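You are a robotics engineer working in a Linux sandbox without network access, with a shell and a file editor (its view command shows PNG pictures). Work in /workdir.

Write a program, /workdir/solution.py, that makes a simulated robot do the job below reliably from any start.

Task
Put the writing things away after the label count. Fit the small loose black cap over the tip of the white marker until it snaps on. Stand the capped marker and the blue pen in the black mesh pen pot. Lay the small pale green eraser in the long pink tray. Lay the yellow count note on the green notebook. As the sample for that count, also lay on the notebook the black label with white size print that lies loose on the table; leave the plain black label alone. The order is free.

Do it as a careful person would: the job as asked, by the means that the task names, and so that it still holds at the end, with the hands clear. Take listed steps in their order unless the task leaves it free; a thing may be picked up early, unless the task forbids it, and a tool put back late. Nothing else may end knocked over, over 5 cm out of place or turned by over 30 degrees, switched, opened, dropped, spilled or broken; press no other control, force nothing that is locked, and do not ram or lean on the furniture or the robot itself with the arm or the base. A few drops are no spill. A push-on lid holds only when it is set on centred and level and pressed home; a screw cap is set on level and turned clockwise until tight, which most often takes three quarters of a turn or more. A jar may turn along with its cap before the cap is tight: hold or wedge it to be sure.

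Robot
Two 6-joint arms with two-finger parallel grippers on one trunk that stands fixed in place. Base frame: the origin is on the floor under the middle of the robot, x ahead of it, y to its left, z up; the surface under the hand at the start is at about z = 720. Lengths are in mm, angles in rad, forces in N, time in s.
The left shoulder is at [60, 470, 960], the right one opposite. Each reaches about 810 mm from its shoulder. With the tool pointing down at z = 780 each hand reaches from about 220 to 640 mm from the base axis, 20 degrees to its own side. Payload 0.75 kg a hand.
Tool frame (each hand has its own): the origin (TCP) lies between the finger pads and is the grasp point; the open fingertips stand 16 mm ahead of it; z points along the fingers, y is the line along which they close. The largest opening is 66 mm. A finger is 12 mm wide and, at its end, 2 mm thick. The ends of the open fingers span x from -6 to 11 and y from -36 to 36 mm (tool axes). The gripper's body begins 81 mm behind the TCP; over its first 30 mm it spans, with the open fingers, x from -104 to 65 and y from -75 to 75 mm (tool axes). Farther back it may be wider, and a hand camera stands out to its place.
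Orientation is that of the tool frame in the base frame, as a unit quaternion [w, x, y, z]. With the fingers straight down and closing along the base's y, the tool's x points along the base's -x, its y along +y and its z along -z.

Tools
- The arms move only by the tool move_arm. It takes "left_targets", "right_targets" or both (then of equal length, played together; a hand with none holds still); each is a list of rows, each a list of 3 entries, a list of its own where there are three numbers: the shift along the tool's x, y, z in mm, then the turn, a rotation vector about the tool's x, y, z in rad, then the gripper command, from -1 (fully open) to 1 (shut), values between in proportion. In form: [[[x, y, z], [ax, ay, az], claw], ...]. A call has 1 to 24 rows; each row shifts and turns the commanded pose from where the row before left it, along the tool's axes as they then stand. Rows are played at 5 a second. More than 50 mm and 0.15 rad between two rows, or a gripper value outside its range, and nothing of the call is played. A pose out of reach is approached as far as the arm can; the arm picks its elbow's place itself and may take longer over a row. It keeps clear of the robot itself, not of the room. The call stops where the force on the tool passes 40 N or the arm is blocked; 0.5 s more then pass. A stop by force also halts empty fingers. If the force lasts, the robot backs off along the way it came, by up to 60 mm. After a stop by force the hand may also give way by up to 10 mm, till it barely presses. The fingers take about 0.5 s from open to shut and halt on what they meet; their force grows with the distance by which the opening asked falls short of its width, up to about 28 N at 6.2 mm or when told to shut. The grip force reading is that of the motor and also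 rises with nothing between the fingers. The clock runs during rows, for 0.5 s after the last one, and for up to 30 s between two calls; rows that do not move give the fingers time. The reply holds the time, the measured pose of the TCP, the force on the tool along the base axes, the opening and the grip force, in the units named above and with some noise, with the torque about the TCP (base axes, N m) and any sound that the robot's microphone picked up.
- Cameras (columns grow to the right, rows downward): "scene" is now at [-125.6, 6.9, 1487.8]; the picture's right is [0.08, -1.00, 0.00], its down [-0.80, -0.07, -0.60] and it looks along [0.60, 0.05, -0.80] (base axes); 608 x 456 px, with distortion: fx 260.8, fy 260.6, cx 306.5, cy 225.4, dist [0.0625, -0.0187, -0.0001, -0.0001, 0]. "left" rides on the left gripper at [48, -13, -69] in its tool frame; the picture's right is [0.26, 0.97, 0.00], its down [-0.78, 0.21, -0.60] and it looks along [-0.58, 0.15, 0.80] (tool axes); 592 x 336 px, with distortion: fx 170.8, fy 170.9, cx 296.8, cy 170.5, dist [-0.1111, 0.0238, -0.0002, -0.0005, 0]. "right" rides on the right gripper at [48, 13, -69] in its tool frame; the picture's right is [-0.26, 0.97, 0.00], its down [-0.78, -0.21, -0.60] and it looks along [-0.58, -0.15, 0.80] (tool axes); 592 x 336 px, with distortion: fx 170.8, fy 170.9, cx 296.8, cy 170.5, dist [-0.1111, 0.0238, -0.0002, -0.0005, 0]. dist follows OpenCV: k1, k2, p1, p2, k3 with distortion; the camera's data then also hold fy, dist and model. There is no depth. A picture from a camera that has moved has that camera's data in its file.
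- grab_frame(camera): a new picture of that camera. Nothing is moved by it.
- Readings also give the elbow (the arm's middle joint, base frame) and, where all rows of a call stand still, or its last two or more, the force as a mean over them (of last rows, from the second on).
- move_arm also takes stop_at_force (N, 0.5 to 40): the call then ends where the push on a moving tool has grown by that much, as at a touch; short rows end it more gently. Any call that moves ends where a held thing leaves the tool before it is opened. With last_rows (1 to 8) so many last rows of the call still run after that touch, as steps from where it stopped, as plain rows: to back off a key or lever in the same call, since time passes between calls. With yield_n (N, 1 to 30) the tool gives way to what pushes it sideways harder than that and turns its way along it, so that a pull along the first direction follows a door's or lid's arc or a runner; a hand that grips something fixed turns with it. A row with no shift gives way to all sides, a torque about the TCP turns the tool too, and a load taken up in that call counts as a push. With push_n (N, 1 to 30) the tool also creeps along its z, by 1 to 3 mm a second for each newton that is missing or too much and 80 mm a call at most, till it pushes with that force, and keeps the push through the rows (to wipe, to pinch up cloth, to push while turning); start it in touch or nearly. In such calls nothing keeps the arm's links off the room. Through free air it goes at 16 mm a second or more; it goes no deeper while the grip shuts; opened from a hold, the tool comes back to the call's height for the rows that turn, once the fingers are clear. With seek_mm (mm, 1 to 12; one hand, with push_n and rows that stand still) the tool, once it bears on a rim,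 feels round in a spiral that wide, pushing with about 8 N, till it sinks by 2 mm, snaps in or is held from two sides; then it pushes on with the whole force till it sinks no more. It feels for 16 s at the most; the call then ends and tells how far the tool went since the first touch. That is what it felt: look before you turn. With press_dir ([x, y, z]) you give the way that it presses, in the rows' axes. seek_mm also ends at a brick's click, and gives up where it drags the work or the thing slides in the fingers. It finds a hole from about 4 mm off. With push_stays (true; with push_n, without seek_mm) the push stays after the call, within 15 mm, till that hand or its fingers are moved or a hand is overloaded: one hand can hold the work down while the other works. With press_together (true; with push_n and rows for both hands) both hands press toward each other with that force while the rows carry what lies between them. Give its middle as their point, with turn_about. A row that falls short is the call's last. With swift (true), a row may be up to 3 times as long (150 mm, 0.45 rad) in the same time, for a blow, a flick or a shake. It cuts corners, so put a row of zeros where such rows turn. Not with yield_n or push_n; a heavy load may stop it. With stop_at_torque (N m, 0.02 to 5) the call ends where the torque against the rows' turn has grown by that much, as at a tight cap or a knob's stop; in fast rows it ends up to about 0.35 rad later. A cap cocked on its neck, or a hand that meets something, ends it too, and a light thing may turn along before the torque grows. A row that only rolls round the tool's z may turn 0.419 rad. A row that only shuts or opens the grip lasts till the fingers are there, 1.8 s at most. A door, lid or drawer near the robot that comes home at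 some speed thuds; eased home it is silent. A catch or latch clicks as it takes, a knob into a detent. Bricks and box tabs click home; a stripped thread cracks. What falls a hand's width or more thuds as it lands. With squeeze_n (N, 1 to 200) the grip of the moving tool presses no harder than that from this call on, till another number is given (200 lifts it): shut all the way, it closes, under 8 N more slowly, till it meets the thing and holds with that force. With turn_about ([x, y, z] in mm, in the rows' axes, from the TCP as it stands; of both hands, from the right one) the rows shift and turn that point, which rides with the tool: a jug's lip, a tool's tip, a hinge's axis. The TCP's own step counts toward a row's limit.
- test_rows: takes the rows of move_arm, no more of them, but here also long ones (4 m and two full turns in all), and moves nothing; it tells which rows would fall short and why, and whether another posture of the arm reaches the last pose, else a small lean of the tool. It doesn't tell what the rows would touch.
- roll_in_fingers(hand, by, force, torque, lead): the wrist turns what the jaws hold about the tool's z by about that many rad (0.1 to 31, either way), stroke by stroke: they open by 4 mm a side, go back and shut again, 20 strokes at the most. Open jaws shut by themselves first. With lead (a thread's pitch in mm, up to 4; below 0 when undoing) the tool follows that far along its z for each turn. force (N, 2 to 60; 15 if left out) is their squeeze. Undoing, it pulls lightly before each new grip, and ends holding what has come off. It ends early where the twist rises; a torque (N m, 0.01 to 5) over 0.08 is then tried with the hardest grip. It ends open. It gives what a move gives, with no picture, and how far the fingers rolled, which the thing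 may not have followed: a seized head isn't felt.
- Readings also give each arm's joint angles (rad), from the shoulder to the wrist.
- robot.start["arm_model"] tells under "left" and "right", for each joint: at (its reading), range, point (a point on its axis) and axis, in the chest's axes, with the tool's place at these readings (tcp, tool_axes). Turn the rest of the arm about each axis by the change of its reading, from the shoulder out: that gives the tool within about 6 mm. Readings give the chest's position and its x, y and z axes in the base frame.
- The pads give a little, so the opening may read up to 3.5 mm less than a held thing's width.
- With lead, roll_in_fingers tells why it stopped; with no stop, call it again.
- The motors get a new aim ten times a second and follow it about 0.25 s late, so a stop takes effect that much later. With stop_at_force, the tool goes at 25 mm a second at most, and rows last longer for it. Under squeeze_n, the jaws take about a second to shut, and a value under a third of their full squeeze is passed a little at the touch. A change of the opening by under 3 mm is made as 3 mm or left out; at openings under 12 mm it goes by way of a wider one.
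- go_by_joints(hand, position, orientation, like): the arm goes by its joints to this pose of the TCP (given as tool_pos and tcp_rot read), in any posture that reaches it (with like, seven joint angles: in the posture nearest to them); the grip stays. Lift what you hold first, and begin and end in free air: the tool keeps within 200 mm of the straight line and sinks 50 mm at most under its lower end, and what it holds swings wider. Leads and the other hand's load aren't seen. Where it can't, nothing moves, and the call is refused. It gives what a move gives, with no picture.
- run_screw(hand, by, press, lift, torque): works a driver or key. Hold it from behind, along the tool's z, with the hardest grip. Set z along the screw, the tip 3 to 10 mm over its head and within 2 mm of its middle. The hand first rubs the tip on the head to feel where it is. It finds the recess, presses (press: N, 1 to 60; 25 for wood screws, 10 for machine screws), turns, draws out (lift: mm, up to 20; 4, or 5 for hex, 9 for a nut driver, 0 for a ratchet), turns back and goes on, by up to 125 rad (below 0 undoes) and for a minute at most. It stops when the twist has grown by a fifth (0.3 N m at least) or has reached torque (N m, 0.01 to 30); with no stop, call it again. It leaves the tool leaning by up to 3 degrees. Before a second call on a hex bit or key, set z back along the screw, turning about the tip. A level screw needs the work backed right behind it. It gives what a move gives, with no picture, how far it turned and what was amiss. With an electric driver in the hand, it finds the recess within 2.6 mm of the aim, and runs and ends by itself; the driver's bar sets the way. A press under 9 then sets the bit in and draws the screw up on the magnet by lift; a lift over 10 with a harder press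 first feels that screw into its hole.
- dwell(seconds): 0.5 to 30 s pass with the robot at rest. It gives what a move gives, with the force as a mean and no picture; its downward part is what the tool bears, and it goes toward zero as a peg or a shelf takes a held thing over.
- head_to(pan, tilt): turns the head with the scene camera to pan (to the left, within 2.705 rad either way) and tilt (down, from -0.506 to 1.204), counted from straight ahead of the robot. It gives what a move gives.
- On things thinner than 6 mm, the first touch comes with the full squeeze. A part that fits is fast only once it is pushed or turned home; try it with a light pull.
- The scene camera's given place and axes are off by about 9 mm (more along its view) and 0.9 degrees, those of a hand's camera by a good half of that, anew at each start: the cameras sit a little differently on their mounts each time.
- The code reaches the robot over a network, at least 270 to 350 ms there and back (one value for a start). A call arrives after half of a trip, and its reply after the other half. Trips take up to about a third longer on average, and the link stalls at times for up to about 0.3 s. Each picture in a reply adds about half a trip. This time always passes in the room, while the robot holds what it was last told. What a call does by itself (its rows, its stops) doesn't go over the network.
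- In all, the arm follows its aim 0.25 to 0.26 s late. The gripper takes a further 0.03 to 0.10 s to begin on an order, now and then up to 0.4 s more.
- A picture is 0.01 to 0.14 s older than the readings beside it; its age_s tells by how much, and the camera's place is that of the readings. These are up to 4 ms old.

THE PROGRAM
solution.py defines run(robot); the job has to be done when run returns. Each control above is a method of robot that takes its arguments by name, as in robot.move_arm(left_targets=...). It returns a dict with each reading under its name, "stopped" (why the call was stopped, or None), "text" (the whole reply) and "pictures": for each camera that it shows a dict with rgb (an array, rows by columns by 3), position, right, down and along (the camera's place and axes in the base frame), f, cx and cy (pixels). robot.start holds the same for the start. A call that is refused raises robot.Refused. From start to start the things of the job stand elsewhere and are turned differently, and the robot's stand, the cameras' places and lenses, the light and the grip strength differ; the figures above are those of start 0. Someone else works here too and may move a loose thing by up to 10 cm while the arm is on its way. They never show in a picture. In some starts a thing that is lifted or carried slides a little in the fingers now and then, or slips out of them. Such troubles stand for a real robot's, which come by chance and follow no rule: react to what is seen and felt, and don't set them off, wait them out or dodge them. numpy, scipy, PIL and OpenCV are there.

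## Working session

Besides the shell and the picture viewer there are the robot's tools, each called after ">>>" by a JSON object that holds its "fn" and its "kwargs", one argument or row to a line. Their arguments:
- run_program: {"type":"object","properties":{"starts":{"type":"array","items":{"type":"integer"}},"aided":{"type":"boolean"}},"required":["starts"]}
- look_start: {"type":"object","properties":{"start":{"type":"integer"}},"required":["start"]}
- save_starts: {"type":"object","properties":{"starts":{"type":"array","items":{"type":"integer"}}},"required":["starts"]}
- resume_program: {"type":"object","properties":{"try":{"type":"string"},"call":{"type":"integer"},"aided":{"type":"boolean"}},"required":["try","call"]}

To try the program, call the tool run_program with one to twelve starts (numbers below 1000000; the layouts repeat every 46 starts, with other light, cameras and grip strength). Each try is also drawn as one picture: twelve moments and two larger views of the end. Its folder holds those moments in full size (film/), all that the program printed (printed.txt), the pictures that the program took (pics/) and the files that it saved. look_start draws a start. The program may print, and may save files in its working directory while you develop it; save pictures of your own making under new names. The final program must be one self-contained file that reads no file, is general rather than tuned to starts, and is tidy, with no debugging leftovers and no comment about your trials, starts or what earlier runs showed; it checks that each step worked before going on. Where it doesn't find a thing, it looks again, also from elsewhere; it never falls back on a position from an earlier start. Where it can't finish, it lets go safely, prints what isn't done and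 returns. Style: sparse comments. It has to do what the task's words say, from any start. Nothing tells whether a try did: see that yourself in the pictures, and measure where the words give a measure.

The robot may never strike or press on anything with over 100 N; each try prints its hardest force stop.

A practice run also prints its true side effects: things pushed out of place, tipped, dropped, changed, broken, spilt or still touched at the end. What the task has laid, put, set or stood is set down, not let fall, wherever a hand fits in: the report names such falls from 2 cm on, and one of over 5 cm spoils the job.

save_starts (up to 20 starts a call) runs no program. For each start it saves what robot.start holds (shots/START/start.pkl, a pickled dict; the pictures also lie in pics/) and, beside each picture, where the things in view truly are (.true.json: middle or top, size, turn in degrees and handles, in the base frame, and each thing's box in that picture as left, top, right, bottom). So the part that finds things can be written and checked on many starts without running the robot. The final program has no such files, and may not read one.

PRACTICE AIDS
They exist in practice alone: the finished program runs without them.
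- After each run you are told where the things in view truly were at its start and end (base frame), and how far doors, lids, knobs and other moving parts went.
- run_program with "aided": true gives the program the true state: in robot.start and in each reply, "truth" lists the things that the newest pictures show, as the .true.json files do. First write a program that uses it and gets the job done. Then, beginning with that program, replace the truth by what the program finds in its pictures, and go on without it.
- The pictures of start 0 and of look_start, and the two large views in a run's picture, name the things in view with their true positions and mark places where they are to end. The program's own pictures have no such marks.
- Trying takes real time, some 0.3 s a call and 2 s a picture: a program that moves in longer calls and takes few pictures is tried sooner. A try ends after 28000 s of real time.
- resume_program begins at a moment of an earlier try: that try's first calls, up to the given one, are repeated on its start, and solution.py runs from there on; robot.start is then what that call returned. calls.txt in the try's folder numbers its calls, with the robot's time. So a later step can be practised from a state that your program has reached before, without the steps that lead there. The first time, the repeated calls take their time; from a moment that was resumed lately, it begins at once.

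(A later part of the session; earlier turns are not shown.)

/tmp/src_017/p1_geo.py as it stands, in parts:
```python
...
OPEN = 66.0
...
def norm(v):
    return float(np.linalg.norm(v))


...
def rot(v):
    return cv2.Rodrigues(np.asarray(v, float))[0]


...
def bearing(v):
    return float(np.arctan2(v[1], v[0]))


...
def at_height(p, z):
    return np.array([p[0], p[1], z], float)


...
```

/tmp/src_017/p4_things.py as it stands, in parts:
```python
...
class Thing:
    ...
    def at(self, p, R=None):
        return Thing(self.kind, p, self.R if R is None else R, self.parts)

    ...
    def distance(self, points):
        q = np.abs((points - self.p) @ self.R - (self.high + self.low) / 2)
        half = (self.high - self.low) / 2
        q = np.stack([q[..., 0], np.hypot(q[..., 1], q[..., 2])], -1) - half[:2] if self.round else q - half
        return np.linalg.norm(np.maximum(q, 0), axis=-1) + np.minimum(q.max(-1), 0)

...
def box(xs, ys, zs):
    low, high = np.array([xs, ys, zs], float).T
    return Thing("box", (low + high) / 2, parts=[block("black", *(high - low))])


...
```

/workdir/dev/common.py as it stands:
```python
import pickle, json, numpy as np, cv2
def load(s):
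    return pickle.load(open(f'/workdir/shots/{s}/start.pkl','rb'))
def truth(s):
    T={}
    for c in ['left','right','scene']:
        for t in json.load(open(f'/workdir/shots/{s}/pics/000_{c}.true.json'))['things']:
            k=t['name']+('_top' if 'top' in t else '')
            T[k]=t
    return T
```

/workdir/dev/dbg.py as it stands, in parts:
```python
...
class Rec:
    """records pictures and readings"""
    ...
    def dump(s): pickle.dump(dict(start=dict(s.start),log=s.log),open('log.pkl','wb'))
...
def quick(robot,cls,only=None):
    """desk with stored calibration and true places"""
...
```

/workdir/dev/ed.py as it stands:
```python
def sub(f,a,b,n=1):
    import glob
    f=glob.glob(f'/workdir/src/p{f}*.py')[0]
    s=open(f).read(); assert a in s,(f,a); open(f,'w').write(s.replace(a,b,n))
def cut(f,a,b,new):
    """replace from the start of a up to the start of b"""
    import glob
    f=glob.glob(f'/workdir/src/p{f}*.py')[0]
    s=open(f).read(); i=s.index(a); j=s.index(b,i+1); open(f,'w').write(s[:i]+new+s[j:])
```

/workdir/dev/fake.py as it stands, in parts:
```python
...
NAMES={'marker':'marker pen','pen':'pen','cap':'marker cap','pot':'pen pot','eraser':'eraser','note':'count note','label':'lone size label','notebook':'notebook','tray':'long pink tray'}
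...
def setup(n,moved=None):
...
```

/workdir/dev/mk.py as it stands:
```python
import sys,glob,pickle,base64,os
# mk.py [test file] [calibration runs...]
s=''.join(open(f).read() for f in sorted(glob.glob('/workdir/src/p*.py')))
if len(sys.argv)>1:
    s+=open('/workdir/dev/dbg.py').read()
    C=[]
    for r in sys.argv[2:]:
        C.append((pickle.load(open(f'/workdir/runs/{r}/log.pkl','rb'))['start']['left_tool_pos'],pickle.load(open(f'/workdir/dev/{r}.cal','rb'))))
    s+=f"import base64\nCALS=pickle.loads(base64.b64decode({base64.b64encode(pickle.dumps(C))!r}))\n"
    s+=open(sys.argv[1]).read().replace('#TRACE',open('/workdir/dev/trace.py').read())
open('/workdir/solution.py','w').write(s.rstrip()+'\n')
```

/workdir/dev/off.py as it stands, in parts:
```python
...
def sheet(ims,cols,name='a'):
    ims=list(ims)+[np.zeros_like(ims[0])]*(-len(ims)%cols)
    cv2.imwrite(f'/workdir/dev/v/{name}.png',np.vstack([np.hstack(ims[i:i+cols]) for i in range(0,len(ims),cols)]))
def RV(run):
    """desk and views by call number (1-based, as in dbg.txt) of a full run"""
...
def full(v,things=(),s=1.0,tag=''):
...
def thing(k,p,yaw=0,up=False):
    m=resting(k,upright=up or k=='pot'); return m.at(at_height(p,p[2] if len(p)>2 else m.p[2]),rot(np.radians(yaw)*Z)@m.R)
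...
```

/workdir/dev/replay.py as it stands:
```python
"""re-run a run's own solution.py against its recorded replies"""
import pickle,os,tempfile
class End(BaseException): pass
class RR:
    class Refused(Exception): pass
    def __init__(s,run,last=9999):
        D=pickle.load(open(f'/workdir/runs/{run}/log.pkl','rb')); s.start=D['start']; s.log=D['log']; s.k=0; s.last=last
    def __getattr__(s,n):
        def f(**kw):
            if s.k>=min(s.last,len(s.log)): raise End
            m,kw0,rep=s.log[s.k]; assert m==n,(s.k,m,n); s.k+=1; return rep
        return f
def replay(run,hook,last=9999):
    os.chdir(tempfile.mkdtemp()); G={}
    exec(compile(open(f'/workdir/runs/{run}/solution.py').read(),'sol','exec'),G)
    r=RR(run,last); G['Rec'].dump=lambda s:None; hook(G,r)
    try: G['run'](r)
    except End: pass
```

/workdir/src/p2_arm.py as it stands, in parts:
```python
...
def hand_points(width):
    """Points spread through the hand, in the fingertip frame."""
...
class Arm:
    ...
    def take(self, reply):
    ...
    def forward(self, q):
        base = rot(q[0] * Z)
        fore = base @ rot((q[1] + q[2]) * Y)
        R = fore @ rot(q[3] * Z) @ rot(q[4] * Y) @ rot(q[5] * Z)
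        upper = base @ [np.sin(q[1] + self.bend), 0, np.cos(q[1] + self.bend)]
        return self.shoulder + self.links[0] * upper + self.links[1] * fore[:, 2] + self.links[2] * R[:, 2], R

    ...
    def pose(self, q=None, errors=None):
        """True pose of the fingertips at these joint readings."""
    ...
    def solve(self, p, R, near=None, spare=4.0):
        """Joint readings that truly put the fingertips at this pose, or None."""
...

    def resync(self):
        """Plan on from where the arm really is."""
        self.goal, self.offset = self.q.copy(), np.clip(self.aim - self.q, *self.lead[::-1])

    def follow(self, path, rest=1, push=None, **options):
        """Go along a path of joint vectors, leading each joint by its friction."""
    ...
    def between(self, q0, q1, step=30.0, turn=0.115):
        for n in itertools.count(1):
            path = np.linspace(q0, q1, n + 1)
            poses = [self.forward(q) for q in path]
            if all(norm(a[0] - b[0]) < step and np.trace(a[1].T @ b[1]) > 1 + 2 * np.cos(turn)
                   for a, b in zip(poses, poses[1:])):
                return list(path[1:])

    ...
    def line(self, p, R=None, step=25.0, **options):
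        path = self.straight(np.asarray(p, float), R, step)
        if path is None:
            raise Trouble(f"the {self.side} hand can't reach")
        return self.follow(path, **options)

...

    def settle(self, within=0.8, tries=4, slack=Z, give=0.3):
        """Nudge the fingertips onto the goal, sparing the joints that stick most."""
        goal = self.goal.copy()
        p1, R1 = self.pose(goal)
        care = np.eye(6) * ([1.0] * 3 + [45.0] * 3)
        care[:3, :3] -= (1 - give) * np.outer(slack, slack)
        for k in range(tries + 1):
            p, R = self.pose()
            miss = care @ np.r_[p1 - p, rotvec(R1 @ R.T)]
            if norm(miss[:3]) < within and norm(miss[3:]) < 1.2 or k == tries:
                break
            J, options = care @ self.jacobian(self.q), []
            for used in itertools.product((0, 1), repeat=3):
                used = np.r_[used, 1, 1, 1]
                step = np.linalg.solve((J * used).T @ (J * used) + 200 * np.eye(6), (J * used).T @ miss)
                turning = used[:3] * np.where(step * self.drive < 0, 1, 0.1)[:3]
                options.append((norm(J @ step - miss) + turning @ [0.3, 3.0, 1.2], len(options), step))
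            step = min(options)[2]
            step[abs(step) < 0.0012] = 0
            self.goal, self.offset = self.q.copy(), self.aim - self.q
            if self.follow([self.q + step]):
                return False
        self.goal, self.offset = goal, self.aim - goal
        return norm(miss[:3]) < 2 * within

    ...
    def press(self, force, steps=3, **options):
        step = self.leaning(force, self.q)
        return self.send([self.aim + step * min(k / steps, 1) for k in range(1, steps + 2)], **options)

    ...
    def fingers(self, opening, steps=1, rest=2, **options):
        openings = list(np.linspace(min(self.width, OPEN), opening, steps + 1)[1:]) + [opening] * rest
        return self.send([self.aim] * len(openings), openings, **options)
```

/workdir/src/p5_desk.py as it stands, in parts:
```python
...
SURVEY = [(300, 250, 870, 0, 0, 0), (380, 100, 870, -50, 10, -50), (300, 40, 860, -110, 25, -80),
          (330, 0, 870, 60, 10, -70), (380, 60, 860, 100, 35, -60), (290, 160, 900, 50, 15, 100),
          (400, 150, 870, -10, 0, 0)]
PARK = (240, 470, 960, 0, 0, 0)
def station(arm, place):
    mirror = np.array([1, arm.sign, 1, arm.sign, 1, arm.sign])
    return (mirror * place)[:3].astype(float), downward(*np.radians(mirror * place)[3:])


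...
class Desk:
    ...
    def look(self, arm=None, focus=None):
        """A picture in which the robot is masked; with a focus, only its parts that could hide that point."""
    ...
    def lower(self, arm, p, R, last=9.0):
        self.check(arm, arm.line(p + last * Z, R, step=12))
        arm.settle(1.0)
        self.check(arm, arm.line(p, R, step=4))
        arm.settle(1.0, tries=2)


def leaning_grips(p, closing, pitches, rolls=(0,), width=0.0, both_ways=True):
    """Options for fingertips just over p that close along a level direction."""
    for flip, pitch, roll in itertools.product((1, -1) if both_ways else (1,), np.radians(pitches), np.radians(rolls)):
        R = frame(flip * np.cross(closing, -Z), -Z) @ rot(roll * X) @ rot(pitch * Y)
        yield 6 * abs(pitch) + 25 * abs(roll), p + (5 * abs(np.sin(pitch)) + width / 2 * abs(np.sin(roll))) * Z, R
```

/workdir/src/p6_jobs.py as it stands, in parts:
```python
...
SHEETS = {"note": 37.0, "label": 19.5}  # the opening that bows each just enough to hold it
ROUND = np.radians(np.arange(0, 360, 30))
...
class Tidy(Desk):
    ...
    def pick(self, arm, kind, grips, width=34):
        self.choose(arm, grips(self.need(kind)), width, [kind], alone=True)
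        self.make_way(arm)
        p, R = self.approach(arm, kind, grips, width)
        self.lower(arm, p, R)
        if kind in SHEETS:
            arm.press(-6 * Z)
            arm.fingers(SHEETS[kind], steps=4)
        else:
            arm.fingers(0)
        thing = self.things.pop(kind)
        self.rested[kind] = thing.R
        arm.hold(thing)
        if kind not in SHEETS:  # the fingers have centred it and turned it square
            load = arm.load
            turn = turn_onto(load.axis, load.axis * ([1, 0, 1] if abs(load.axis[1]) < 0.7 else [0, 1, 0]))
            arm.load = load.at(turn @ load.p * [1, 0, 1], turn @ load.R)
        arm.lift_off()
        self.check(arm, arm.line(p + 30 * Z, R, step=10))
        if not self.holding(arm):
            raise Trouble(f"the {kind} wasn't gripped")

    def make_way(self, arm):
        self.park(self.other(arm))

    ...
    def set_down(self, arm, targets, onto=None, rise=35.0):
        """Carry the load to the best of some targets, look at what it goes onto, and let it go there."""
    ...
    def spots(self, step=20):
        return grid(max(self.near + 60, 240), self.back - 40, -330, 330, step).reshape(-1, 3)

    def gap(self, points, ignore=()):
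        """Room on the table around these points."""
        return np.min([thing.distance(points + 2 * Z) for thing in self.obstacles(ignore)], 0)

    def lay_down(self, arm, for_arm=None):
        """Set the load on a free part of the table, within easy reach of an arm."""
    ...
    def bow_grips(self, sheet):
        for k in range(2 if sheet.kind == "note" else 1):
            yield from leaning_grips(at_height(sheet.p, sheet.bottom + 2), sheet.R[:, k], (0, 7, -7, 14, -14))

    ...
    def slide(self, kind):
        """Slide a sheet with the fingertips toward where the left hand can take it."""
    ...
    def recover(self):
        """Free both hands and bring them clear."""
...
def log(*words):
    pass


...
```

```bash
cd /workdir/dev && python3 - <<'E'
from ed import *
sub(2,'''    def resync(self):''','''    def anchor(self):
        """Rows are relative: make sure, in free air, that they start from the aim that is assumed here."""
        p, R = self.forward(self.aim)
        turn = np.roll(Rotation.from_matrix(R).as_quat(), 1)
        with contextlib.suppress(self.robot.Refused):
            self.take(self.robot.go_by_joints(hand=self.side, position=p.tolist(), orientation=turn.tolist(),
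                                              like=list(self.reply[self.side + "_joint angles"])))

    def resync(self):''')
sub(2,"def settle(self, within=0.8, tries=4, slack=Z, give=0.3):","def settle(self, within=0.8, tries=4, slack=Z, roll=0.03):")
sub(2,'''        care[:3, :3] -= (1 - give) * np.outer(slack, slack)
''','''        care[:3, :3] -= 0.7 * np.outer(slack, slack)
        care[3:, 3:] += (1.2 / roll - 45) * np.outer(R1[:, 0], R1[:, 0])
''')
sub(6,'''        self.lower(arm, p, R)
        if kind in SHEETS:
            arm.press(-6 * Z)
            arm.fingers(SHEETS[kind], steps=4)
        else:
            arm.fingers(0)
''','''        self.lower(arm, p, R)
        if kind in SHEETS:
            self.touch_down(arm, p, R)
            arm.fingers(SHEETS[kind], steps=4)
        else:
            arm.fingers(0)
''')
sub(6,'''    def make_way(self, arm):''','''    def touch_down(self, arm, p, R):
        """Rest both fingertips on the table; one that hovers by half a millimetre would miss a sheet's edge."""
        arm.settle(2.0, roll=0.005)
        arm.press(-7 * Z)
        for _ in range(5):
            roll = arm.pose()[1][2, 1]
            log("roll", np.degrees(roll), arm.pose()[0] - p)
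            if abs(roll) * arm.width < 0.2:
                break
            R = R @ rot(0.8 * roll * X)
            arm.line(p, R, push=-7 * Z)

    def make_way(self, arm):''')
sub(6,"sheet.R[:, k], (0, 7, -7, 14, -14))","sheet.R[:, k], [0])")
E
cat > t.py <<'E'
#TRACE
def lags(a,tag): log(tag,a.side,a.drive.astype(int),np.round(1000*(a.aim-a.q)).astype(int))
def face(t):
    c=np.array(t['own_corners']); return int(np.sign(np.cross(c[1]-c[0],c[2]-c[1])[2]))
def trials(d,r,kind,widths,rng):
    a=d.left; name=NAMES[kind]
    for w in widths:
        SHEETS[kind]=w; width=2*d.things[kind].high[0]+7
        try:
            for _ in range(4):
                try: d.pick(a,kind,d.bow_grips,width); break
                except Blocked: d.slide(kind)
                except Trouble as e:
                    if 'gripped' not in str(e): raise
                    break
            t=r.truth[name]; p,R=a.pose(); log('LIFT',kind,w,((np.array(t['own_corners'])+d.G-p)@R).round().astype(int).tolist(),face(t))
            ok=t['centre'][2]>735
            def targets():
                for p in d.spots():
                    if d.gap(p,[kind])>50:
                        for turn in ROUND: yield 20*rng.random()+0.03*abs(norm(p-a.pose()[0])-120),a.load.at(p+1.3*Z,rot(turn*Z)@d.rested[kind])
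            d.set_down(a,targets); v=d.look(a); t=r.truth[name]; e=norm((t['centre']+d.G-d.things[kind].p)[:2])
            log('RESULT',kind,w,'lifted',ok,'err',e,'face',face(t),'open',t['lies_open'],'top',t['top_z'])
            c=np.array(t['own_corners']); k=int(np.argmax([norm(c[i]-c[i-1]) for i in range(4)]))
            d.things[kind]=d.things[kind].at(at_height(c.mean(0)+d.G,720.3),rot(bearing(c[k]-c[k-1])*Z))
        except Trouble as e:
            log('FAIL',e); d.recover(); return
def run(robot):
    ROB[0]=r=Rec(robot); d=quick(r,Tidy); d.printed=True; rng=np.random.default_rng(1)
    try:
        for a in d.arms: a.anchor(); lags(a,'anchor'); a.opening=OPEN; a.follow(a.between(a.goal,a.solve(*station(a,PARK)))); lags(a,'park')
        a=d.left
        for place in SURVEY+[PARK]: a.follow(a.between(a.goal,a.solve(*station(a,place))),rest=2); lags(a,'st')
        trials(d,r,'label',(19.5,19.5,19.5,16,16,16,13,13),rng)
        m=d.left if norm(d.things['marker'].p-d.left.shoulder)<600 else d.right
        d.pick(m,'marker',d.cross_grips); d.lay_down(m,d.right)
        trials(d,r,'note',(38,38,38,35,35),rng)
    finally: r.dump()
E
cd ..; python3 dev/mk.py dev/t.py 005_start{0,1,4,9,11,16}
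```

```text
(no output)
```

>>> {"fn": "run_program", "kwargs": {
  "starts": [9,0],
  "aided": true
}}

```text
start 9: the program ran to its end; ended at 624 s after 347 calls; force stops 0; side effects: none; picture: runs/020_start9/film.png
truly, at the start (base frame, mm): marker pen middle [414.0, 49.0, 727.0], turned -90.0 degrees; pen pot top [340.0, -219.0, 724.0], turned 81.0 degrees; pen middle [371.0, 0.0, 725.0], turned 166.0 degrees; eraser middle [291.0, -114.0, 723.0], turned -132.0 degrees; pen tray top [475.0, -235.0, 724.0], turned -90.0 degrees; count note middle [450.0, 60.0, 720.0], its own corners [[421.0, 73.0, 721.0], [436.0, 32.0, 720.0], [479.0, 47.0, 721.0], [465.0, 88.0, 721.0]], 100% lying open; notebook middle [289.0, 330.0, 726.0], turned -113.0 degrees; lone size label middle [410.0, -50.0, 721.0], its own corners [[396.0, -48.0, 721.0], [401.0, -61.0, 721.0], [424.0, -52.0, 721.0], [419.0, -39.0, 721.0]], 100% lying open; pen pot middle [340.0, -219.0, 769.0], turned 81.0 degrees; marker cap middle [289.0, -80.0, 736.0], turned -90.0 degrees; xxxl size label middle [542.0, 182.0, 728.0], its own corners [[548.0, 194.0, 730.0], [536.0, 193.0, 725.0], [535.0, 170.0, 726.0], [548.0, 170.0, 733.0]], 100% lying open; xxxl size label middle [555.0, 236.0, 730.0], its own corners [[559.0, 222.0, 731.0], [568.0, 232.0, 733.0], [552.0, 249.0, 728.0], [542.0, 239.0, 728.0]], 100% lying open; xxxl size label middle [569.0, 157.0, 730.0], its own corners [[580.0, 166.0, 730.0], [582.0, 153.0, 730.0], [559.0, 148.0, 729.0], [556.0, 162.0, 731.0]], 100% lying open; square number 8 tub middle [600.0, 206.0, 756.0], turned -90.0 degrees; xxxl size label middle [581.0, 184.0, 730.0], its own corners [[581.0, 198.0, 729.0], [593.0, 191.0, 728.0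], [580.0, 170.0, 731.0], [568.0, 178.0, 732.0]], 100% lying open; xxxl size label middle [585.0, 236.0, 731.0], its own corners [[571.0, 237.0, 731.0], [579.0, 249.0, 732.0], [599.0, 235.0, 731.0], [591.0, 224.0, 730.0]], 100% lying open
truly, at the end (base frame, mm): marker pen middle [364.0, -111.0, 727.0], turned -150.0 degrees; pen pot top [340.0, -219.0, 724.0], turned 81.0 degrees; pen middle [371.0, 0.0, 725.0], turned 166.0 degrees; eraser middle [291.0, -114.0, 723.0], turned -132.0 degrees; pen tray top [475.0, -235.0, 724.0], turned -90.0 degrees; count note middle [364.0, 91.0, 721.0], its own corners [[392.0, 76.0, 720.0], [380.0, 118.0, 720.0], [336.0, 107.0, 720.0], [348.0, 64.0, 720.0]], 100% lying open; notebook middle [289.0, 330.0, 726.0], turned -113.0 degrees; lone size label middle [408.0, 164.0, 722.0], its own corners [[409.0, 151.0, 721.0], [420.0, 160.0, 721.0], [406.0, 177.0, 721.0], [395.0, 168.0, 721.0]], 100% lying open; marker cap middle [289.0, -80.0, 736.0], turned -90.0 degrees; xxxl size label middle [542.0, 182.0, 728.0], its own corners [[548.0, 194.0, 730.0], [536.0, 193.0, 725.0], [535.0, 170.0, 726.0], [548.0, 170.0, 733.0]], 100% lying open; xxxl size label middle [548.0, 174.0, 729.0], its own corners [[544.0, 187.0, 727.0], [557.0, 185.0, 731.0], [553.0, 161.0, 731.0], [540.0, 163.0, 728.0]], 100% lying open; xxxl size label middle [549.0, 176.0, 728.0], its own corners [[559.0, 167.0, 730.0], [562.0, 181.0, 730.0], [540.0, 185.0, 725.0], [537.0, 172.0, 725.0]], 100% lying open; xxxl size label middle [556.0, 165.0, 727.0], its own corners [[565.0, 175.0, 728.0], [552.0, 178.0, 726.0], [547.0, 155.0, 726.0], [560.0, 152.0, 727.0]], 100% lying open; tape tag middle [533.0, -40.0, 721.0], turned -72.0 degrees; xxxl size label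 middle [569.0, 157.0, 730.0], its own corners [[580.0, 166.0, 730.0], [582.0, 153.0, 730.0], [559.0, 148.0, 729.0], [556.0, 162.0, 731.0]], 100% lying open; xxl size label middle [551.0, 198.0, 727.0], its own corners [[553.0, 184.0, 726.0], [540.0, 190.0, 725.0], [549.0, 212.0, 728.0], [562.0, 206.0, 728.0]], 100% lying open

start 0: the program ran to its end; ended at 663 s after 336 calls; force stops 0; side effects: none; picture: runs/020_start0/film.png
truly, at the start (base frame, mm): marker pen middle [464.0, -51.0, 727.0], turned -90.0 degrees; pen pot top [447.0, -298.0, 724.0], turned 97.0 degrees; pen middle [323.0, 41.0, 725.0], turned -172.0 degrees; eraser middle [372.0, -435.0, 723.0], turned 3.0 degrees; pen tray top [531.0, -348.0, 724.0], turned 89.0 degrees; count note middle [500.0, -40.0, 720.0], its own corners [[471.0, -27.0, 721.0], [486.0, -68.0, 720.0], [529.0, -53.0, 721.0], [515.0, -12.0, 721.0]], 100% lying open; notebook middle [412.0, 297.0, 726.0], turned 27.0 degrees; lone size label middle [460.0, -150.0, 721.0], its own corners [[446.0, -148.0, 721.0], [451.0, -161.0, 721.0], [474.0, -152.0, 721.0], [469.0, -139.0, 721.0]], 100% lying open; pen pot middle [447.0, -298.0, 769.0], turned 97.0 degrees; marker cap middle [339.0, -180.0, 736.0], turned -90.0 degrees; long pink tray middle [531.0, -348.0, 725.0], turned 89.0 degrees; xxxl size label middle [592.0, 82.0, 728.0], its own corners [[598.0, 94.0, 730.0], [586.0, 93.0, 725.0], [585.0, 70.0, 726.0], [598.0, 70.0, 733.0]], 100% lying open; tape tag middle [583.0, -140.0, 721.0], turned -72.0 degrees; square number 8 tub middle [650.0, 106.0, 756.0], turned -90.0 degrees; filled mailing bag middle [620.0, -513.0, 765.0]
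truly, at the end (base frame, mm): marker pen middle [390.0, -109.0, 727.0], turned -90.0 degrees; pen pot top [447.0, -298.0, 724.0], turned 97.0 degrees; pen middle [323.0, 41.0, 725.0], turned -172.0 degrees; eraser middle [372.0, -435.0, 723.0], turned 3.0 degrees; count note middle [289.0, 230.0, 722.0], its own corners [[276.0, 201.0, 720.0], [317.0, 217.0, 720.0], [301.0, 258.0, 720.0], [260.0, 242.0, 720.0]], 100% lying open; notebook middle [412.0, 297.0, 726.0], turned 27.0 degrees; lone size label middle [448.0, 89.0, 723.0], its own corners [[456.0, 79.0, 721.0], [460.0, 92.0, 721.0], [440.0, 99.0, 721.0], [436.0, 86.0, 721.0]], 100% lying open; xxxl size label middle [605.0, 136.0, 730.0], its own corners [[609.0, 122.0, 731.0], [618.0, 132.0, 733.0], [602.0, 149.0, 728.0], [592.0, 139.0, 728.0]], 100% lying open; xxxl size label middle [592.0, 82.0, 728.0], its own corners [[598.0, 94.0, 730.0], [586.0, 93.0, 725.0], [585.0, 70.0, 726.0], [598.0, 70.0, 733.0]], 100% lying open; pen pot middle [447.0, -298.0, 769.0], turned 97.0 degrees; xxxl size label middle [635.0, 136.0, 731.0], its own corners [[621.0, 137.0, 731.0], [629.0, 149.0, 732.0], [649.0, 135.0, 731.0], [641.0, 124.0, 730.0]], 100% lying open; xxxl size label middle [619.0, 57.0, 730.0], its own corners [[630.0, 66.0, 730.0], [632.0, 53.0, 730.0], [609.0, 48.0, 729.0], [606.0, 62.0, 731.0]], 100% lying open; square number 8 tub middle [650.0, 106.0, 756.0], turned -90.0 degrees; xxxl size label middle [658.0, 121.0, 730.0], its own corners [[652.0, 133.0, 730.0], [645.0, 122.0, 727.0], [665.0, 109.0, 731.0], [672.0, 121.0, 732.0]], 100% lying open; xxxl size label middle [655.0, 96.0, 730.0], its own corners [[647.0, 85.0, 729.0], [642.0, 98.0, 728.0], [664.0, 107.0, 731.0], [669.0, 94.0, 733.0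]], 100% lying open; marker cap middle [339.0, -180.0, 736.0], turned -90.0 degrees
```

```bash
cd /workdir; for s in 9 0; do grep -E 'anchor|park|\] *st |roll|RESULT|LIFT|FAIL|STOP|slide' runs/020_start$s/dbg.txt | cut -c1-150; done
```

```text
[1|1] anchor left [0 0 0 0 0 0] [-1 -1 -1  2  2  0]
[2|4] park left [ 1 -1  1 -1 -1  1] [  7 -18   0  -2  -4  10]
[3|6] anchor right [0 0 0 0 0 0] [-1 -3 -2  1  0  0]
[4|10] park right [-1 -1  1  1 -1 -1] [ -8 -22   4   1  -6  -4]
[5|13] st left [-1  1 -1  1 -1 -1] [ -6   3 -12   2 -11  -4]
[6|16] st left [-1  1 -1 -1 -1  1] [-4 -8 -7  0 -5  0]
[7|19] st left [-1 -1  1 -1 -1  1] [ -4 -42   2  -6  -2   2]
[9|26] st left [-1  1 -1  1  1 -1] [ -3  -7 -13  -1   2   0]
[10|29] st left [ 1 -1  1 -1 -1 -1] [  2 -45   7   8  -7 -10]
[11|33] st left [-1 -1 -1  1  1  1] [ -7 -42  -8   8   2  -2]
[12|36] st left [ 1  1 -1 -1 -1  1] [ 3 -9 -4  0 -6  3]
[13|41] st left [ 1 -1  1 -1  1  1] [ 11 -17   2  -3   3  11]
[13|41] slide
[46|101]  roll -0.27 [ 0.2  1.2 -3.2]
[48|104]  STOP left stopped in row 3 (left hand): the held thing left the tool; the commanded pose is now the measured one
[50|0] LIFT label 19.5 [[5, -8, -1], [-9, -8, -1], [-9, 8, -2], [5, 8, -1]] 1
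[58|0] RESULT label 19.5 lifted True err 3.7 face 1 open 1.0 top 722.0
[68|139]  roll -0.19 [ 0.9 -0.5 -2.9]
[69|141]  STOP left stopped in row 5 (left hand): the held thing left the tool; the commanded pose is now the measured one
[72|0] LIFT label 19.5 [[-5, 7, -1], [8, 6, -2], [8, -8, -3], [-5, -8, -2]] 1
[79|0] RESULT label 19.5 lifted True err 0.53 face 1 open 1.0 top 723.0
[87|172]  roll -0.16 [ 0.5 -0.3 -2.9]
[88|174]  STOP left stopped in row 5 (left hand): the held thing left the tool; the commanded pose is now the measured one
[91|0] LIFT label 19.5 [[-6, 7, -2], [8, 7, -2], [8, -9, -1], [-7, -8, -1]] 1
[98|0] RESULT label 19.5 lifted True err 1.19 face 1 open 1.0 top 723.0
[109|207]  roll -0.48 [-1.9  0.8 -2.9]
[110|208]  roll 0.3 [-1.8  0.9 -2.8]
[115|0] LIFT label 16 [[-7, 6, -1], [6, 6, 0], [6, -6, 0], [-8, -6, 0]] 1
[122|0] RESULT label 16 lifted True err 8.85 face 1 open 1.0 top 723.0
[131|246]  roll -0.04 [-0.7  0.9 -3. ]
[132|249]  STOP left stopped in row 5 (left hand): the held thing left the tool; the commanded pose is now the measured one
[136|0] LIFT label 16 [[8, -7, -3], [-5, -7, -1], [-5, 7, -2], [8, 7, -4]] 1
[143|0] RESULT label 16 lifted True err 4.17 face 1 open 1.0 top 723.0
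[151|285]  roll 0.18 [ 0.1  0.9 -3. ]
[155|0] LIFT label 16 [[-4, 6, -1], [10, 7, -1], [10, -7, -1], [-4, -7, -1]] 1
[165|0] RESULT label 16 lifted True err 3.75 face 1 open 1.0 top 724.0
[176|340]  roll 0.18 [ 0.3  1.3 -2.8]
[178|344]  STOP left stopped in row 3 (left hand): the held thing left the tool; the commanded pose is now the measured one
[180|0] LIFT label 13 [[10, -7, -2], [-4, -6, -2], [-4, 5, -1], [10, 5, -2]] 1
[189|0] RESULT label 13 lifted True err 3.2 face 1 open 1.0 top 724.0
[199|375]  roll 0.28 [-0.  -0.  -2.6]
[200|378]  STOP left stopped in row 6 (left hand): the held thing left the tool; the commanded pose is now the measured one
[203|0] LIFT label 13 [[8, -6, -3], [-6, -6, -3], [-7, 3, -2], [7, 4, -1]] 1
[212|0] RESULT label 13 lifted True err 3.66 face 1 open 1.0 top 724.0
[243|449]  roll -0.37 [ 0.4 -0.5 -2.8]
[244|450]  roll 0.33 [ 0.2  0.2 -2.9]
[245|451]  roll 0.15 [-0.8  1.5 -2.8]
[250|0] LIFT note 38 [[23, 17, -1], [23, -21, -2], [-24, -20, -3], [-23, 18, -2]] 1
[258|0] RESULT note 38 lifted True err 1.6 face 1 open 1.0 top 722.0
[266|488]  roll 0.39 [ 0.2  2.3 -3.1]
[267|489]  roll -0.11 [-0.   2.5 -3. ]
[272|0] LIFT note 38 [[-22, 17, -3], [23, 18, -5], [21, -20, 0], [-23, -19, -5]] 1
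[281|0] RESULT note 38 lifted True err 3.88 face 1 open 1.0 top 722.0
[289|522]  roll 0.23 [ 1.2  1.6 -2.9]
[290|524]  roll -0.09 [ 1.1  1.5 -3. ]
[291|526]  STOP left stopped in row 6 (left hand): the held thing left the tool; the commanded pose is now the measured one
[294|0] LIFT note 38 [[-25, 18, 0], [20, 19, -3], [19, -19, -5], [-25, -20, -2]] 1
[302|0] RESULT note 38 lifted True err 3.25 face 1 open 1.0 top 722.0
[309|553]  roll 0.03 [-0.5  0.5 -2.9]
[310|556]  STOP left stopped in row 4 (left hand): the held thing left the tool; the commanded pose is now the measured one
[313|0] LIFT note 35 [[-23, 16, -1], [20, 15, -5], [20, -17, -3], [-25, -18, 0]] 1
[321|0] RESULT note 35 lifted True err 3.64 face 1 open 1.0 top 723.0
[336|599]  roll -0.15 [ 2.  -0.5 -2.7]
[337|601]  STOP left stopped in row 5 (left hand): the held thing left the tool; the commanded pose is now the measured one
[340|0] LIFT note 35 [[-20, 17, -2], [24, 17, -5], [23, -19, -3], [-20, -19, -2]] 1
[347|0] RESULT note 35 lifted True err 0.74 face 1 open 1.0 top 724.0
[1|1] anchor left [0 0 0 0 0 0] [ 0 -8  0  0 -3  0]
[2|6] park left [ 1 -1  1  1 -1  1] [ -2 -19   3   5  -5  -8]
[3|7] anchor right [0 0 0 0 0 0] [ 0  1 -2  0  3  0]
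[4|10] park right [-1 -1  1  1  1 -1] [ -2 -19   2   3   5   1]
[5|13] st left [-1  1 -1  1 -1 -1] [ -3   0 -16  -1  -1  -5]
[6|16] st left [-1  1 -1 -1  1  1] [ -3  -8 -10   0   1   1]
[7|20] st left [-1 -1  1 -1 -1  1] [ -2 -37  -2 -12  -4  13]
[9|27] st left [-1  1 -1  1  1 -1] [ -3  -7 -10  -2   0  -3]
[10|30] st left [ 1 -1  1 -1 -1 -1] [  2 -39  -3  -4   2  -2]
[11|34] st left [-1 -1 -1  1  1  1] [ -3 -37  -9   3   1   0]
[12|37] st left [ 1  1 -1 -1 -1  1] [  1  -5 -13  -2   1   1]
[13|42] st left [ 1 -1  1 -1  1  1] [ 11 -18   2  -2   3   5]
[13|42] slide
[39|98]  roll 0.12 [-0.6  1.5 -3. ]
[40|100]  STOP left stopped in row 5 (left hand): the held thing left the tool; the commanded pose is now the measured one
[44|0] LIFT label 19.5 [[6, -10, -3], [-8, -10, -3], [-7, 8, -1], [7, 8, -1]] 1
[53|0] RESULT label 19.5 lifted True err 2.2 face 1 open 1.0 top 722.0
[64|142]  roll -0.19 [-1.9  1.9 -2.9]
[68|0] LIFT label 19.5 [[7, -9, -2], [-8, -10, -2], [-7, 8, -3], [7, 8, -2]] 1
[76|0] RESULT label 19.5 lifted True err 4.06 face 1 open 1.0 top 723.0
[82|176]  roll 0.0 [ 0.4  0.3 -2.9]
[86|0] LIFT label 19.5 [[-7, 8, -2], [8, 8, -2], [7, -8, -1], [-7, -8, -2]] 1
[94|0] RESULT label 19.5 lifted True err 1.08 face 1 open 1.0 top 723.0
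[101|219]  roll -0.13 [-1.2  0.9 -2.8]
[102|221]  STOP left stopped in row 5 (left hand): the held thing left the tool; the commanded pose is now the measured one
[105|0] LIFT label 16 [[-7, 7, -3], [8, 7, -3], [8, -8, -2], [-6, -8, -3]] 1
[114|0] RESULT label 16 lifted True err 3.83 face 1 open 1.0 top 723.0
[120|254]  roll -0.06 [ 1.2 -1.2 -2.8]
[124|0] LIFT label 16 [[-5, 7, -3], [9, 7, -2], [9, -7, -2], [-5, -7, -3]] 1
[131|0] RESULT label 16 lifted True err 1.86 face 1 open 1.0 top 724.0
[139|291]  roll 0.12 [-0.5 -0.  -2.9]
[140|293]  STOP left stopped in row 5 (left hand): the held thing left the tool; the commanded pose is now the measured one
[143|0] LIFT label 16 [[-6, 6, -1], [8, 6, -1], [8, -5, -2], [-7, -5, -2]] 1
[153|0] RESULT label 16 lifted True err 2.57 face 1 open 1.0 top 724.0
[160|334]  roll 0.27 [ 0.4 -0.9 -2.9]
[161|337]  STOP left stopped in row 5 (left hand): the held thing left the tool; the commanded pose is now the measured one
[165|0] LIFT label 13 [[7, -6, -2], [-7, -5, -2], [-7, 5, -2], [7, 5, -3]] 1
[172|0] RESULT label 13 lifted True err 0.23 face 1 open 1.0 top 724.0
[184|384]  roll 0.32 [-1.   1.8 -2.7]
[189|0] LIFT label 13 [[-6, 5, -1], [8, 5, -1], [8, -5, -2], [-5, -4, -2]] 1
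[199|0] RESULT label 13 lifted True err 1.76 face 1 open 1.0 top 725.0
[221|460] slide
[249|518]  roll -0.21 [ 0.5 -1.  -2.9]
[251|522]  STOP left stopped in row 3 (left hand): the held thing left the tool; the commanded pose is now the measured one
[253|0] LIFT note 38 [[25, -20, 0], [-19, -19, -6], [-18, 18, -6], [27, 18, -3]] 1
[260|0] RESULT note 38 lifted True err 2.92 face 1 open 1.0 top 722.0
[265|545]  roll 0.11 [-0.4  1.2 -2.9]
[266|547]  STOP left stopped in row 6 (left hand): the held thing left the tool; the commanded pose is now the measured one
[269|0] LIFT note 38 [[22, -18, -1], [-21, -19, -6], [-21, 19, -4], [23, 19, 0]] 1
[277|0] RESULT note 38 lifted True err 6.02 face 1 open 1.0 top 726.0
[282|573]  roll 0.05 [ 0.4  0.1 -2.8]
[283|575]  STOP left stopped in row 5 (left hand): the held thing left the tool; the commanded pose is now the measured one
[286|0] LIFT note 38 [[23, -19, -5], [-21, -19, -4], [-21, 19, -3], [24, 19, -4]] 1
[293|0] RESULT note 38 lifted True err 1.22 face 1 open 1.0 top 726.0
[303|606]  roll 0.29 [-0.9  1.7 -2.7]
[304|607]  roll 0.09 [-0.8  1.6 -2.9]
[305|610]  STOP left stopped in row 5 (left hand): the held thing left the tool; the commanded pose is now the measured one
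[308|0] LIFT note 35 [[21, -17, -7], [-21, -18, -1], [-25, 17, -1], [19, 17, -3]] 1
[315|0] RESULT note 35 lifted True err 7.37 face 1 open 1.0 top 726.0
[323|639]  roll -0.3 [-0.7  0.  -2.6]
[324|640]  roll 0.08 [-1.8  1.8 -2.9]
[329|0] LIFT note 35 [[21, -18, -1], [-22, -18, -3], [-22, 16, -4], [22, 16, -2]] 1
[336|0] RESULT note 35 lifted True err 1.49 face 1 open 1.0 top 726.0
```

```bash
cd /workdir
grep -A8 'job eraser' runs/019_start38/dbg.txt | cut -c1-170 | head -24; grep -A22 'job pen' runs/019_start20/dbg.txt | cut -c1-170 | head -50; grep -h -E 'apart|push |in [0-9]' runs/019_start{20,38,7}/dbg.txt | awk '{printf "%s | ", substr($0,index($0,$2))} /True/{print ""}' | cut -c1-700
```

```text
[38|0] job eraser
[38|0] pick right eraser
[38|0]  !! pick Blocked no room or reach for the right hand
[38|0] pick right eraser
[40|0]  refind 2.41 eraser [ 232.  -342.4  723.5] yaw 154 up 0 m 0.86 true [238.0, -343.0, 723.0]
[43|122]  lowered right p [ 237.4 -345.1  725. ] lean 30 w 34.2 g 0.3 F [-4.9 -1.1 11.8] miss [ 0.6 -0.4 -0.6]
[46|128]  holding right False 0.0
[46|128]  !! pick Trouble the eraser wasn't gripped
[46|128] recover
--
[82|216] job eraser
[82|216] pick right eraser
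[82|216]  !! pick Blocked no room or reach for the right hand
[82|216] pick right eraser
[82|216]  !! pick Blocked no room or reach for the right hand
[82|216] pick left eraser
[82|216]  !! pick Blocked no room or reach for the left hand
[82|216] pick right eraser
[82|216]  !! pick Blocked no room or reach for the right hand
--
[485|1113] job eraser
[485|1113] pick right eraser
[485|1113]  !! pick Blocked no room or reach for the right hand
[485|1113] pick right eraser
[214|0] job pen
[214|0] pick left pen
[214|0]  !! pick Blocked no room or reach for the left hand
[214|0] pick right pen
[217|0]  refind 1.07 pen [ 227.3 -119.1  724.8] yaw -83 up 0 m 0.76 true [227.0, -117.0, 725.0]
[224|435]  lowered right p [ 228.7 -120.1  725.4] lean 31 w 33.2 g 0.0 F [-3.7 -9.   8.3] miss [ 1.4 -1.  -0.2]
[227|440]  holding right True 8.8
[227|440] picked right p [ 226.2 -119.2  754.3] lean 31 w 8.8 g 25.1 F [ 7.1  7.5 -9.8]
[227|440] set_down right pen
[236|456] set right p [286.4 -10.3 781.8] lean 27 w 20.2 g 0.1 F [14.8 21.4 -6.9]
[236|456] pick left pen
[241|0]  refind 4.28 pen [291.9  -5.  727.6] yaw -28 up 0 m 0.81 true [290.0, -3.0, 725.0]
[247|482]  lowered left p [314.3 -17.5 725.6] lean 0 w 34.0 g 0.0 F [-5.4 13.5  5.2] miss [ 0.4 -0.7  1.4]
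[250|486]  holding left False 2.5
[250|486]  !! pick Trouble the pen wasn't gripped
[250|486] recover
[251|488]  holding left False 2.5
[254|492] take_stock
[289|580]    notebook [297.6 179.1 726.5] yaw 9 up 0 m 0.93 true [302.0, 180.0, 726.0] 
[289|580]    tray [ 478.  -336.7  725.5] yaw 90 up 0 m 0.82 true [476.0, -335.0, 725.0] 
[289|580]    pot [ 315.9 -339.4  769. ] yaw 0 up 90 m 0.65 true [314.0, -339.0, 769.0] 
[289|580]    eraser [ 478.5 -195.9  727.5] yaw 95 up 0 m 0.77 true [477.0, -195.0, 727.0] DONE
[289|580]    label [293.2 182.1 733.3] yaw 167 up 0 m 0.88 true [294.0, 183.0, 735.0] DONE
--
[289|580] job pen
[289|580] pick left pen
[292|0]  refind 1.12 pen [277.9  -9.9 724.8] yaw -30 up 0 m 0.76 true [278.0, -9.0, 726.0]
[294|602]  lowered left p [299.4 -22.5 722.4] lean 10 w 33.5 g 0.0 F [-13.2  25.    5.4] miss [-0.   0.  -0.1]
[297|606]  holding left True 8.8
[297|606] picked left p [293.1 -31.1 753.7] lean 9 w 8.8 g 25.1 F [  9.7 -22.6  -6.8]
[297|606] hand_over
[297|606]  meet
[301|0]   sight left 0.73 in hand [-28.3   0.1   3.9] [0.977, -0.001, -0.211] pen [330.8  68.6 804.7] yaw -90 up 48 m 0.00 true [333.0, 71.0, 806.0]
[303|0]   sight left 0.72 in hand [-28.4   0.2   3.9] [0.977, -0.002, -0.212] pen [311.7  66.  804.9] yaw -67 up 45 m 0.00 true [314.0, 69.0, 807.0]
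[309|0]  sight left 0.61 in hand [-28.9  -0.1   3.2] [0.988, 0.011, -0.151] pen [310.5  67.7 803. ] yaw -69 up 42 m 0.00 true [312.0, 69.0, 805.0]
[312|0]  sight left 0.59 in hand [-29.   -0.1   2.9] [0.989, 0.011, -0.15] pen [310.2  68.1 802.7] yaw -69 up 41 m 0.00 true [312.0, 70.0, 804.0]
[318|649]  holding right True 8.8
[318|649]  holding left True 8.8
[318|649]  withdraw
[322|0] sight right 0.6 in hand [ 0.4  0.2 49.7] [0.041, 0.012, -0.999] pen [309.4  68.  802.7] yaw -70 up 40 m 0.00 true [311.0, 70.0, 803.0]
[324|661] set_down right pen
[327|0]  holding right True 8.8
[327|0]  refind 1.68 pot [ 315.7 -341.1  769. ] yaw 0 up 90 m 0.67 true [314.0, -339.0, 769.0]
[327|0]  sight right 0.63 in hand [ 2.2 -0.2 49.6] [0.019, 0.012, -1.0] pen [ 292.  -323.3  943. ] yaw 148 up 85 m 0.00 true [292.0, -322.0, 945.0]
[335|683] set right p [ 293.1 -328.6  897. ] lean 6 w 19.8 g 0.0 F [ -0.4  -1.4 -11.8]
[335|683] confirm pen
[336|0] confirmed pen [ 292.  -333.4  791.4] yaw 137 up 72 m 1.00 true [291.0, -328.0, 794.0]
apart [100.3   7.2] | apart [89.2  1.4] | apart [89.3  4.1] | apart [90.6  0.5] | in 29.0 29.82 0.57 False | in 26.0 25.19 1.03 False | in 23.0 23.74 0.77 False | in 20.0 20.62 0.31 False | in 17.0 17.1 0.11 False | in 14.0 14.7 0.76 False | in 11.0 12.09 0.81 False | in 8.0 8.43 0.61 False | in 5.0 5.81 0.53 False | in 2.0 3.7 0.47 False | push 4 2.53 0.87 True | 
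apart [98.  8.] | apart [89.2  1.5] | apart [89.1  1.3] | apart [89.5  0.4] | in 29.0 27.48 1.33 False | in 26.0 24.05 0.31 False | in 23.0 22.33 0.77 False | in 20.0 18.66 0.66 False | in 17.0 15.62 0.37 False | in 14.0 11.96 0.83 False | in 11.0 8.97 1.3 False | in 8.0 5.58 1.31 False | in 5.0 3.3 1.58 False | in 2.0 2.99 1.16 False | push 4 2.38 1.52 False | push 7 1.45 1.98 True | 
apart [99.4  4. ] | apart [88.1  1.2] | apart [87.5  0.3] | in 29.0 26.75 0.82 False | in 26.0 23.14 1.63 False | in 23.0 20.54 0.76 False | in 20.0 17.67 2.26 False | in 17.0 13.73 1.44 False | in 14.0 11.44 1.9 False | in 11.0 8.33 1.33 False | in 8.0 7.04 1.73 False | in 5.0 3.57 1.68 False | in 2.0 3.18 1.23 False | push 4 3.14 1.15 False | push 7 2.57 1.18 True | 
```

```bash
cd /workdir/dev && cat > x.py <<'E'
from off import *
d,V=RV('019_start38'); r=d.robot; a=d.right
for j in range(38,47):
    n,kw,rep=r.log[j]
    if n!='move_arm': print(n); continue
    a.take(rep); p,R=a.pose(); w=a.width; print(j+1,p,'closing',np.degrees(bearing(R[:,1])).round(),np.round(R[2],2).tolist(),'z',np.round(R[:,2],2).tolist(),w,a.grip,a.force,np.array([(p+R@[x,y*w/2,0])[2]-720 for y in(-1,1) for x in(-5,5)]),'pot',thing('pot',(315,-294)).distance(p+hand_points(34)@R.T).min().round())
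ks=[k for k in V if 39<=k<=50]; print(ks)
sheet([full(V[k],[thing('eraser',(232,-342.4),154)],1.3,str(k)) for k in ks[:2]],2)
E
python3 x.py
```

```text
39 [ 240.9 -340.7  770.4] closing 34.0 [0.51, 0.14, -0.85] z [-0.18, 0.49, -0.85] 33.9 0.0 [4.2 0.2 8.2] [45.5 50.5 50.3 55.3] pot 6.0
grab_frame
41 [ 238.5 -342.5  735.7] closing 34.0 [0.49, 0.15, -0.86] z [-0.17, 0.48, -0.86] 33.9 0.1 [-3.4 -0.2  8.9] [10.7 15.6 15.7 20.7] pot 3.0
42 [ 237.  -345.3  733.7] closing 34.0 [0.49, 0.14, -0.86] z [-0.18, 0.48, -0.86] 33.9 0.0 [-3.4 -0.1  5.3] [ 9.  13.9 13.6 18.5] pot 5.0
43 [ 237.4 -345.1  725. ] closing 34.0 [0.49, 0.13, -0.86] z [-0.18, 0.47, -0.86] 34.2 0.3 [-4.9 -1.1 11.8] [0.2 5.1 4.8 9.7] pot 4.0
44 [ 237.5 -345.3  724.2] closing 34.0 [0.49, 0.14, -0.86] z [-0.18, 0.47, -0.86] 0.0 24.0 [-4.5  0.   9.2] [1.8 6.7 1.8 6.7] pot 5.0
45 [ 244.  -342.4  730.6] closing 35.0 [0.48, 0.17, -0.86] z [-0.16, 0.49, -0.86] 0.0 24.5 [  5.7   0.5 -13.3] [ 8.2 13.1  8.2 13.1] pot 0.0
46 [ 230.7 -342.4  755.4] closing 35.0 [0.5, 0.13, -0.86] z [-0.2, 0.48, -0.86] 0.0 24.2 [  8.2   3.2 -13.1] [32.9 37.9 32.9 37.9] pot 8.0
47 [ 230.  -342.4  755.2] closing 35.0 [0.5, 0.13, -0.86] z [-0.2, 0.47, -0.86] 30.1 0.1 [ 0.1  0.5 -1.7] [30.7 35.7 34.6 39.6] pot 9.0
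[40, 50]
```

View /workdir/dev/v/a.png

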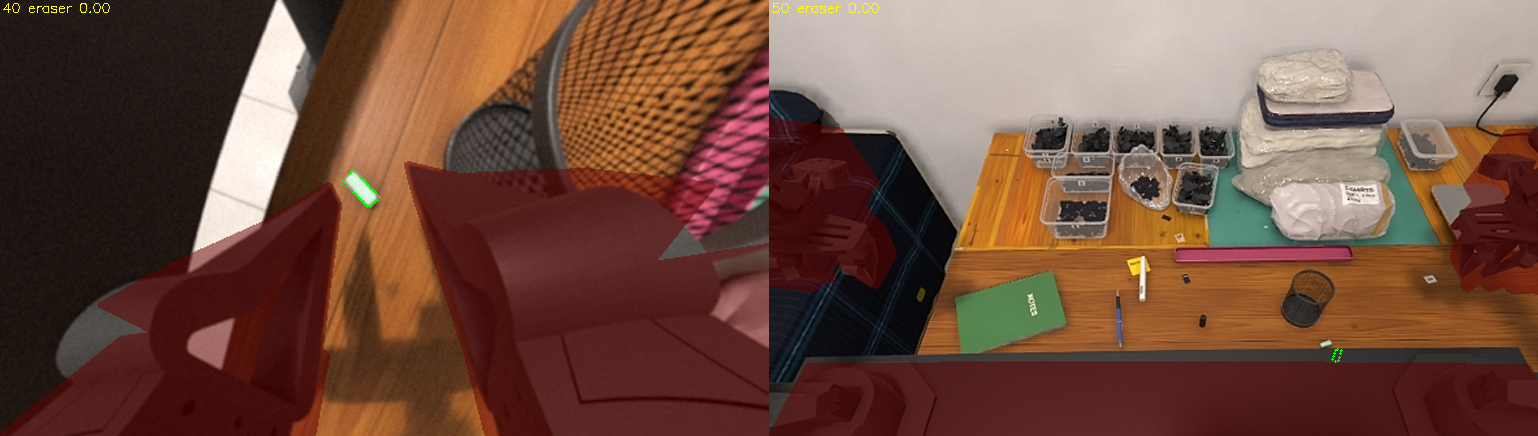

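```bash
cd /workdir/dev && cat > x.py <<'E'
from fake import *
for n,kind in((38,'eraser'),(4,'eraser'),(20,'pen')):
  d=setup(n); e=d.things[kind]; a=d.right; D=box((-200,175),(-600,600),(600,830)); pot=d.things['pot']; out=[]
  for w in(20,34):
    H=hand_points(w)
    for skew in range(-90,90,15):
      for cost,p,R in leaning_grips(at_height(e.p,721.7),rot(np.radians(skew)*Z)@e.R[:,1],range(-40,41,10),(0,8,-8,15,-15),14):
        if a.solve(p,R) is None: continue
        g=[min(min(D.distance(P).min(),pot.distance(P).min()) for P in [p+t*s+H@R.T for t in(0,20,42)]) for s in(Z,-R[:,2])]
        if max(g)>6: out.append((round(cost+20*np.radians(min(abs(skew),abs(90-abs(skew)) if kind=='eraser' else 99)),1),w,skew,round(np.degrees(np.arcsin(R[2,0]))),round(np.degrees(np.arcsin(R[2,1]))),round(g[0]),round(g[1])))
  print(n); [print('  ',o) for o in sorted(out)[:12]]
E
python3 x.py
```

```text
38
   (np.float64(14.7), 20, -30, 40, 0, 8, 8)
   (np.float64(14.9), 20, -15, -29, -15, 9, 9)
   (np.float64(14.9), 20, -15, 29, 15, 9, 9)
   (np.float64(14.9), 34, -15, -29, -15, 8, 8)
   (np.float64(14.9), 34, -15, 29, 15, 8, 8)
   (np.float64(16.0), 20, -15, -38, -15, 9, 9)
   (np.float64(16.0), 20, -15, 38, 15, 9, 9)
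   (np.float64(16.0), 34, -15, -38, -15, 7, 7)
   (np.float64(16.0), 34, -15, 38, 15, 7, 7)
   (np.float64(17.1), 20, -30, 30, 8, 9, 9)
   (np.float64(17.1), 34, -30, 30, 8, 7, 7)
   (np.float64(18.2), 20, -30, 40, 8, 16, 16)
4
   (np.float64(4.2), 20, 0, 40, 0, 13, 13)
   (np.float64(4.2), 34, 0, 40, 0, 13, 13)
   (np.float64(6.6), 20, 0, 30, 8, 6, 6)
   (np.float64(6.6), 34, 0, 30, 8, 6, 6)
   (np.float64(7.7), 20, 0, 40, -8, 7, 7)
   (np.float64(7.7), 20, 0, 40, 8, 16, 16)
   (np.float64(7.7), 34, 0, 40, -8, 7, 7)
   (np.float64(7.7), 34, 0, 40, 8, 16, 16)
   (np.float64(10.7), 20, 0, 38, 15, 9, 9)
   (np.float64(10.7), 34, 0, 38, 15, 9, 9)
   (np.float64(11.9), 20, -15, 30, -8, 11, 11)
   (np.float64(11.9), 34, -15, 30, -8, 11, 11)
20
   (np.float64(6.5), 20, 0, 0, -15, 7, 7)
   (np.float64(6.5), 20, 0, 0, 15, 7, 7)
   (np.float64(6.5), 34, 0, 0, -15, 7, 7)
   (np.float64(6.5), 34, 0, 0, 15, 7, 7)
   (np.float64(7.6), 20, 0, -10, 15, 8, 8)
   (np.float64(7.6), 20, 0, 10, -15, 8, 8)
   (np.float64(7.6), 34, 0, -10, 15, 8, 8)
   (np.float64(7.6), 34, 0, 10, -15, 8, 8)
   (np.float64(8.6), 20, 0, -19, 15, 7, 7)
   (np.float64(8.6), 20, 0, 19, -15, 7, 7)
   (np.float64(8.6), 34, 0, -19, 15, 7, 7)
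   (np.float64(8.6), 34, 0, 19, -15, 7, 7)
```

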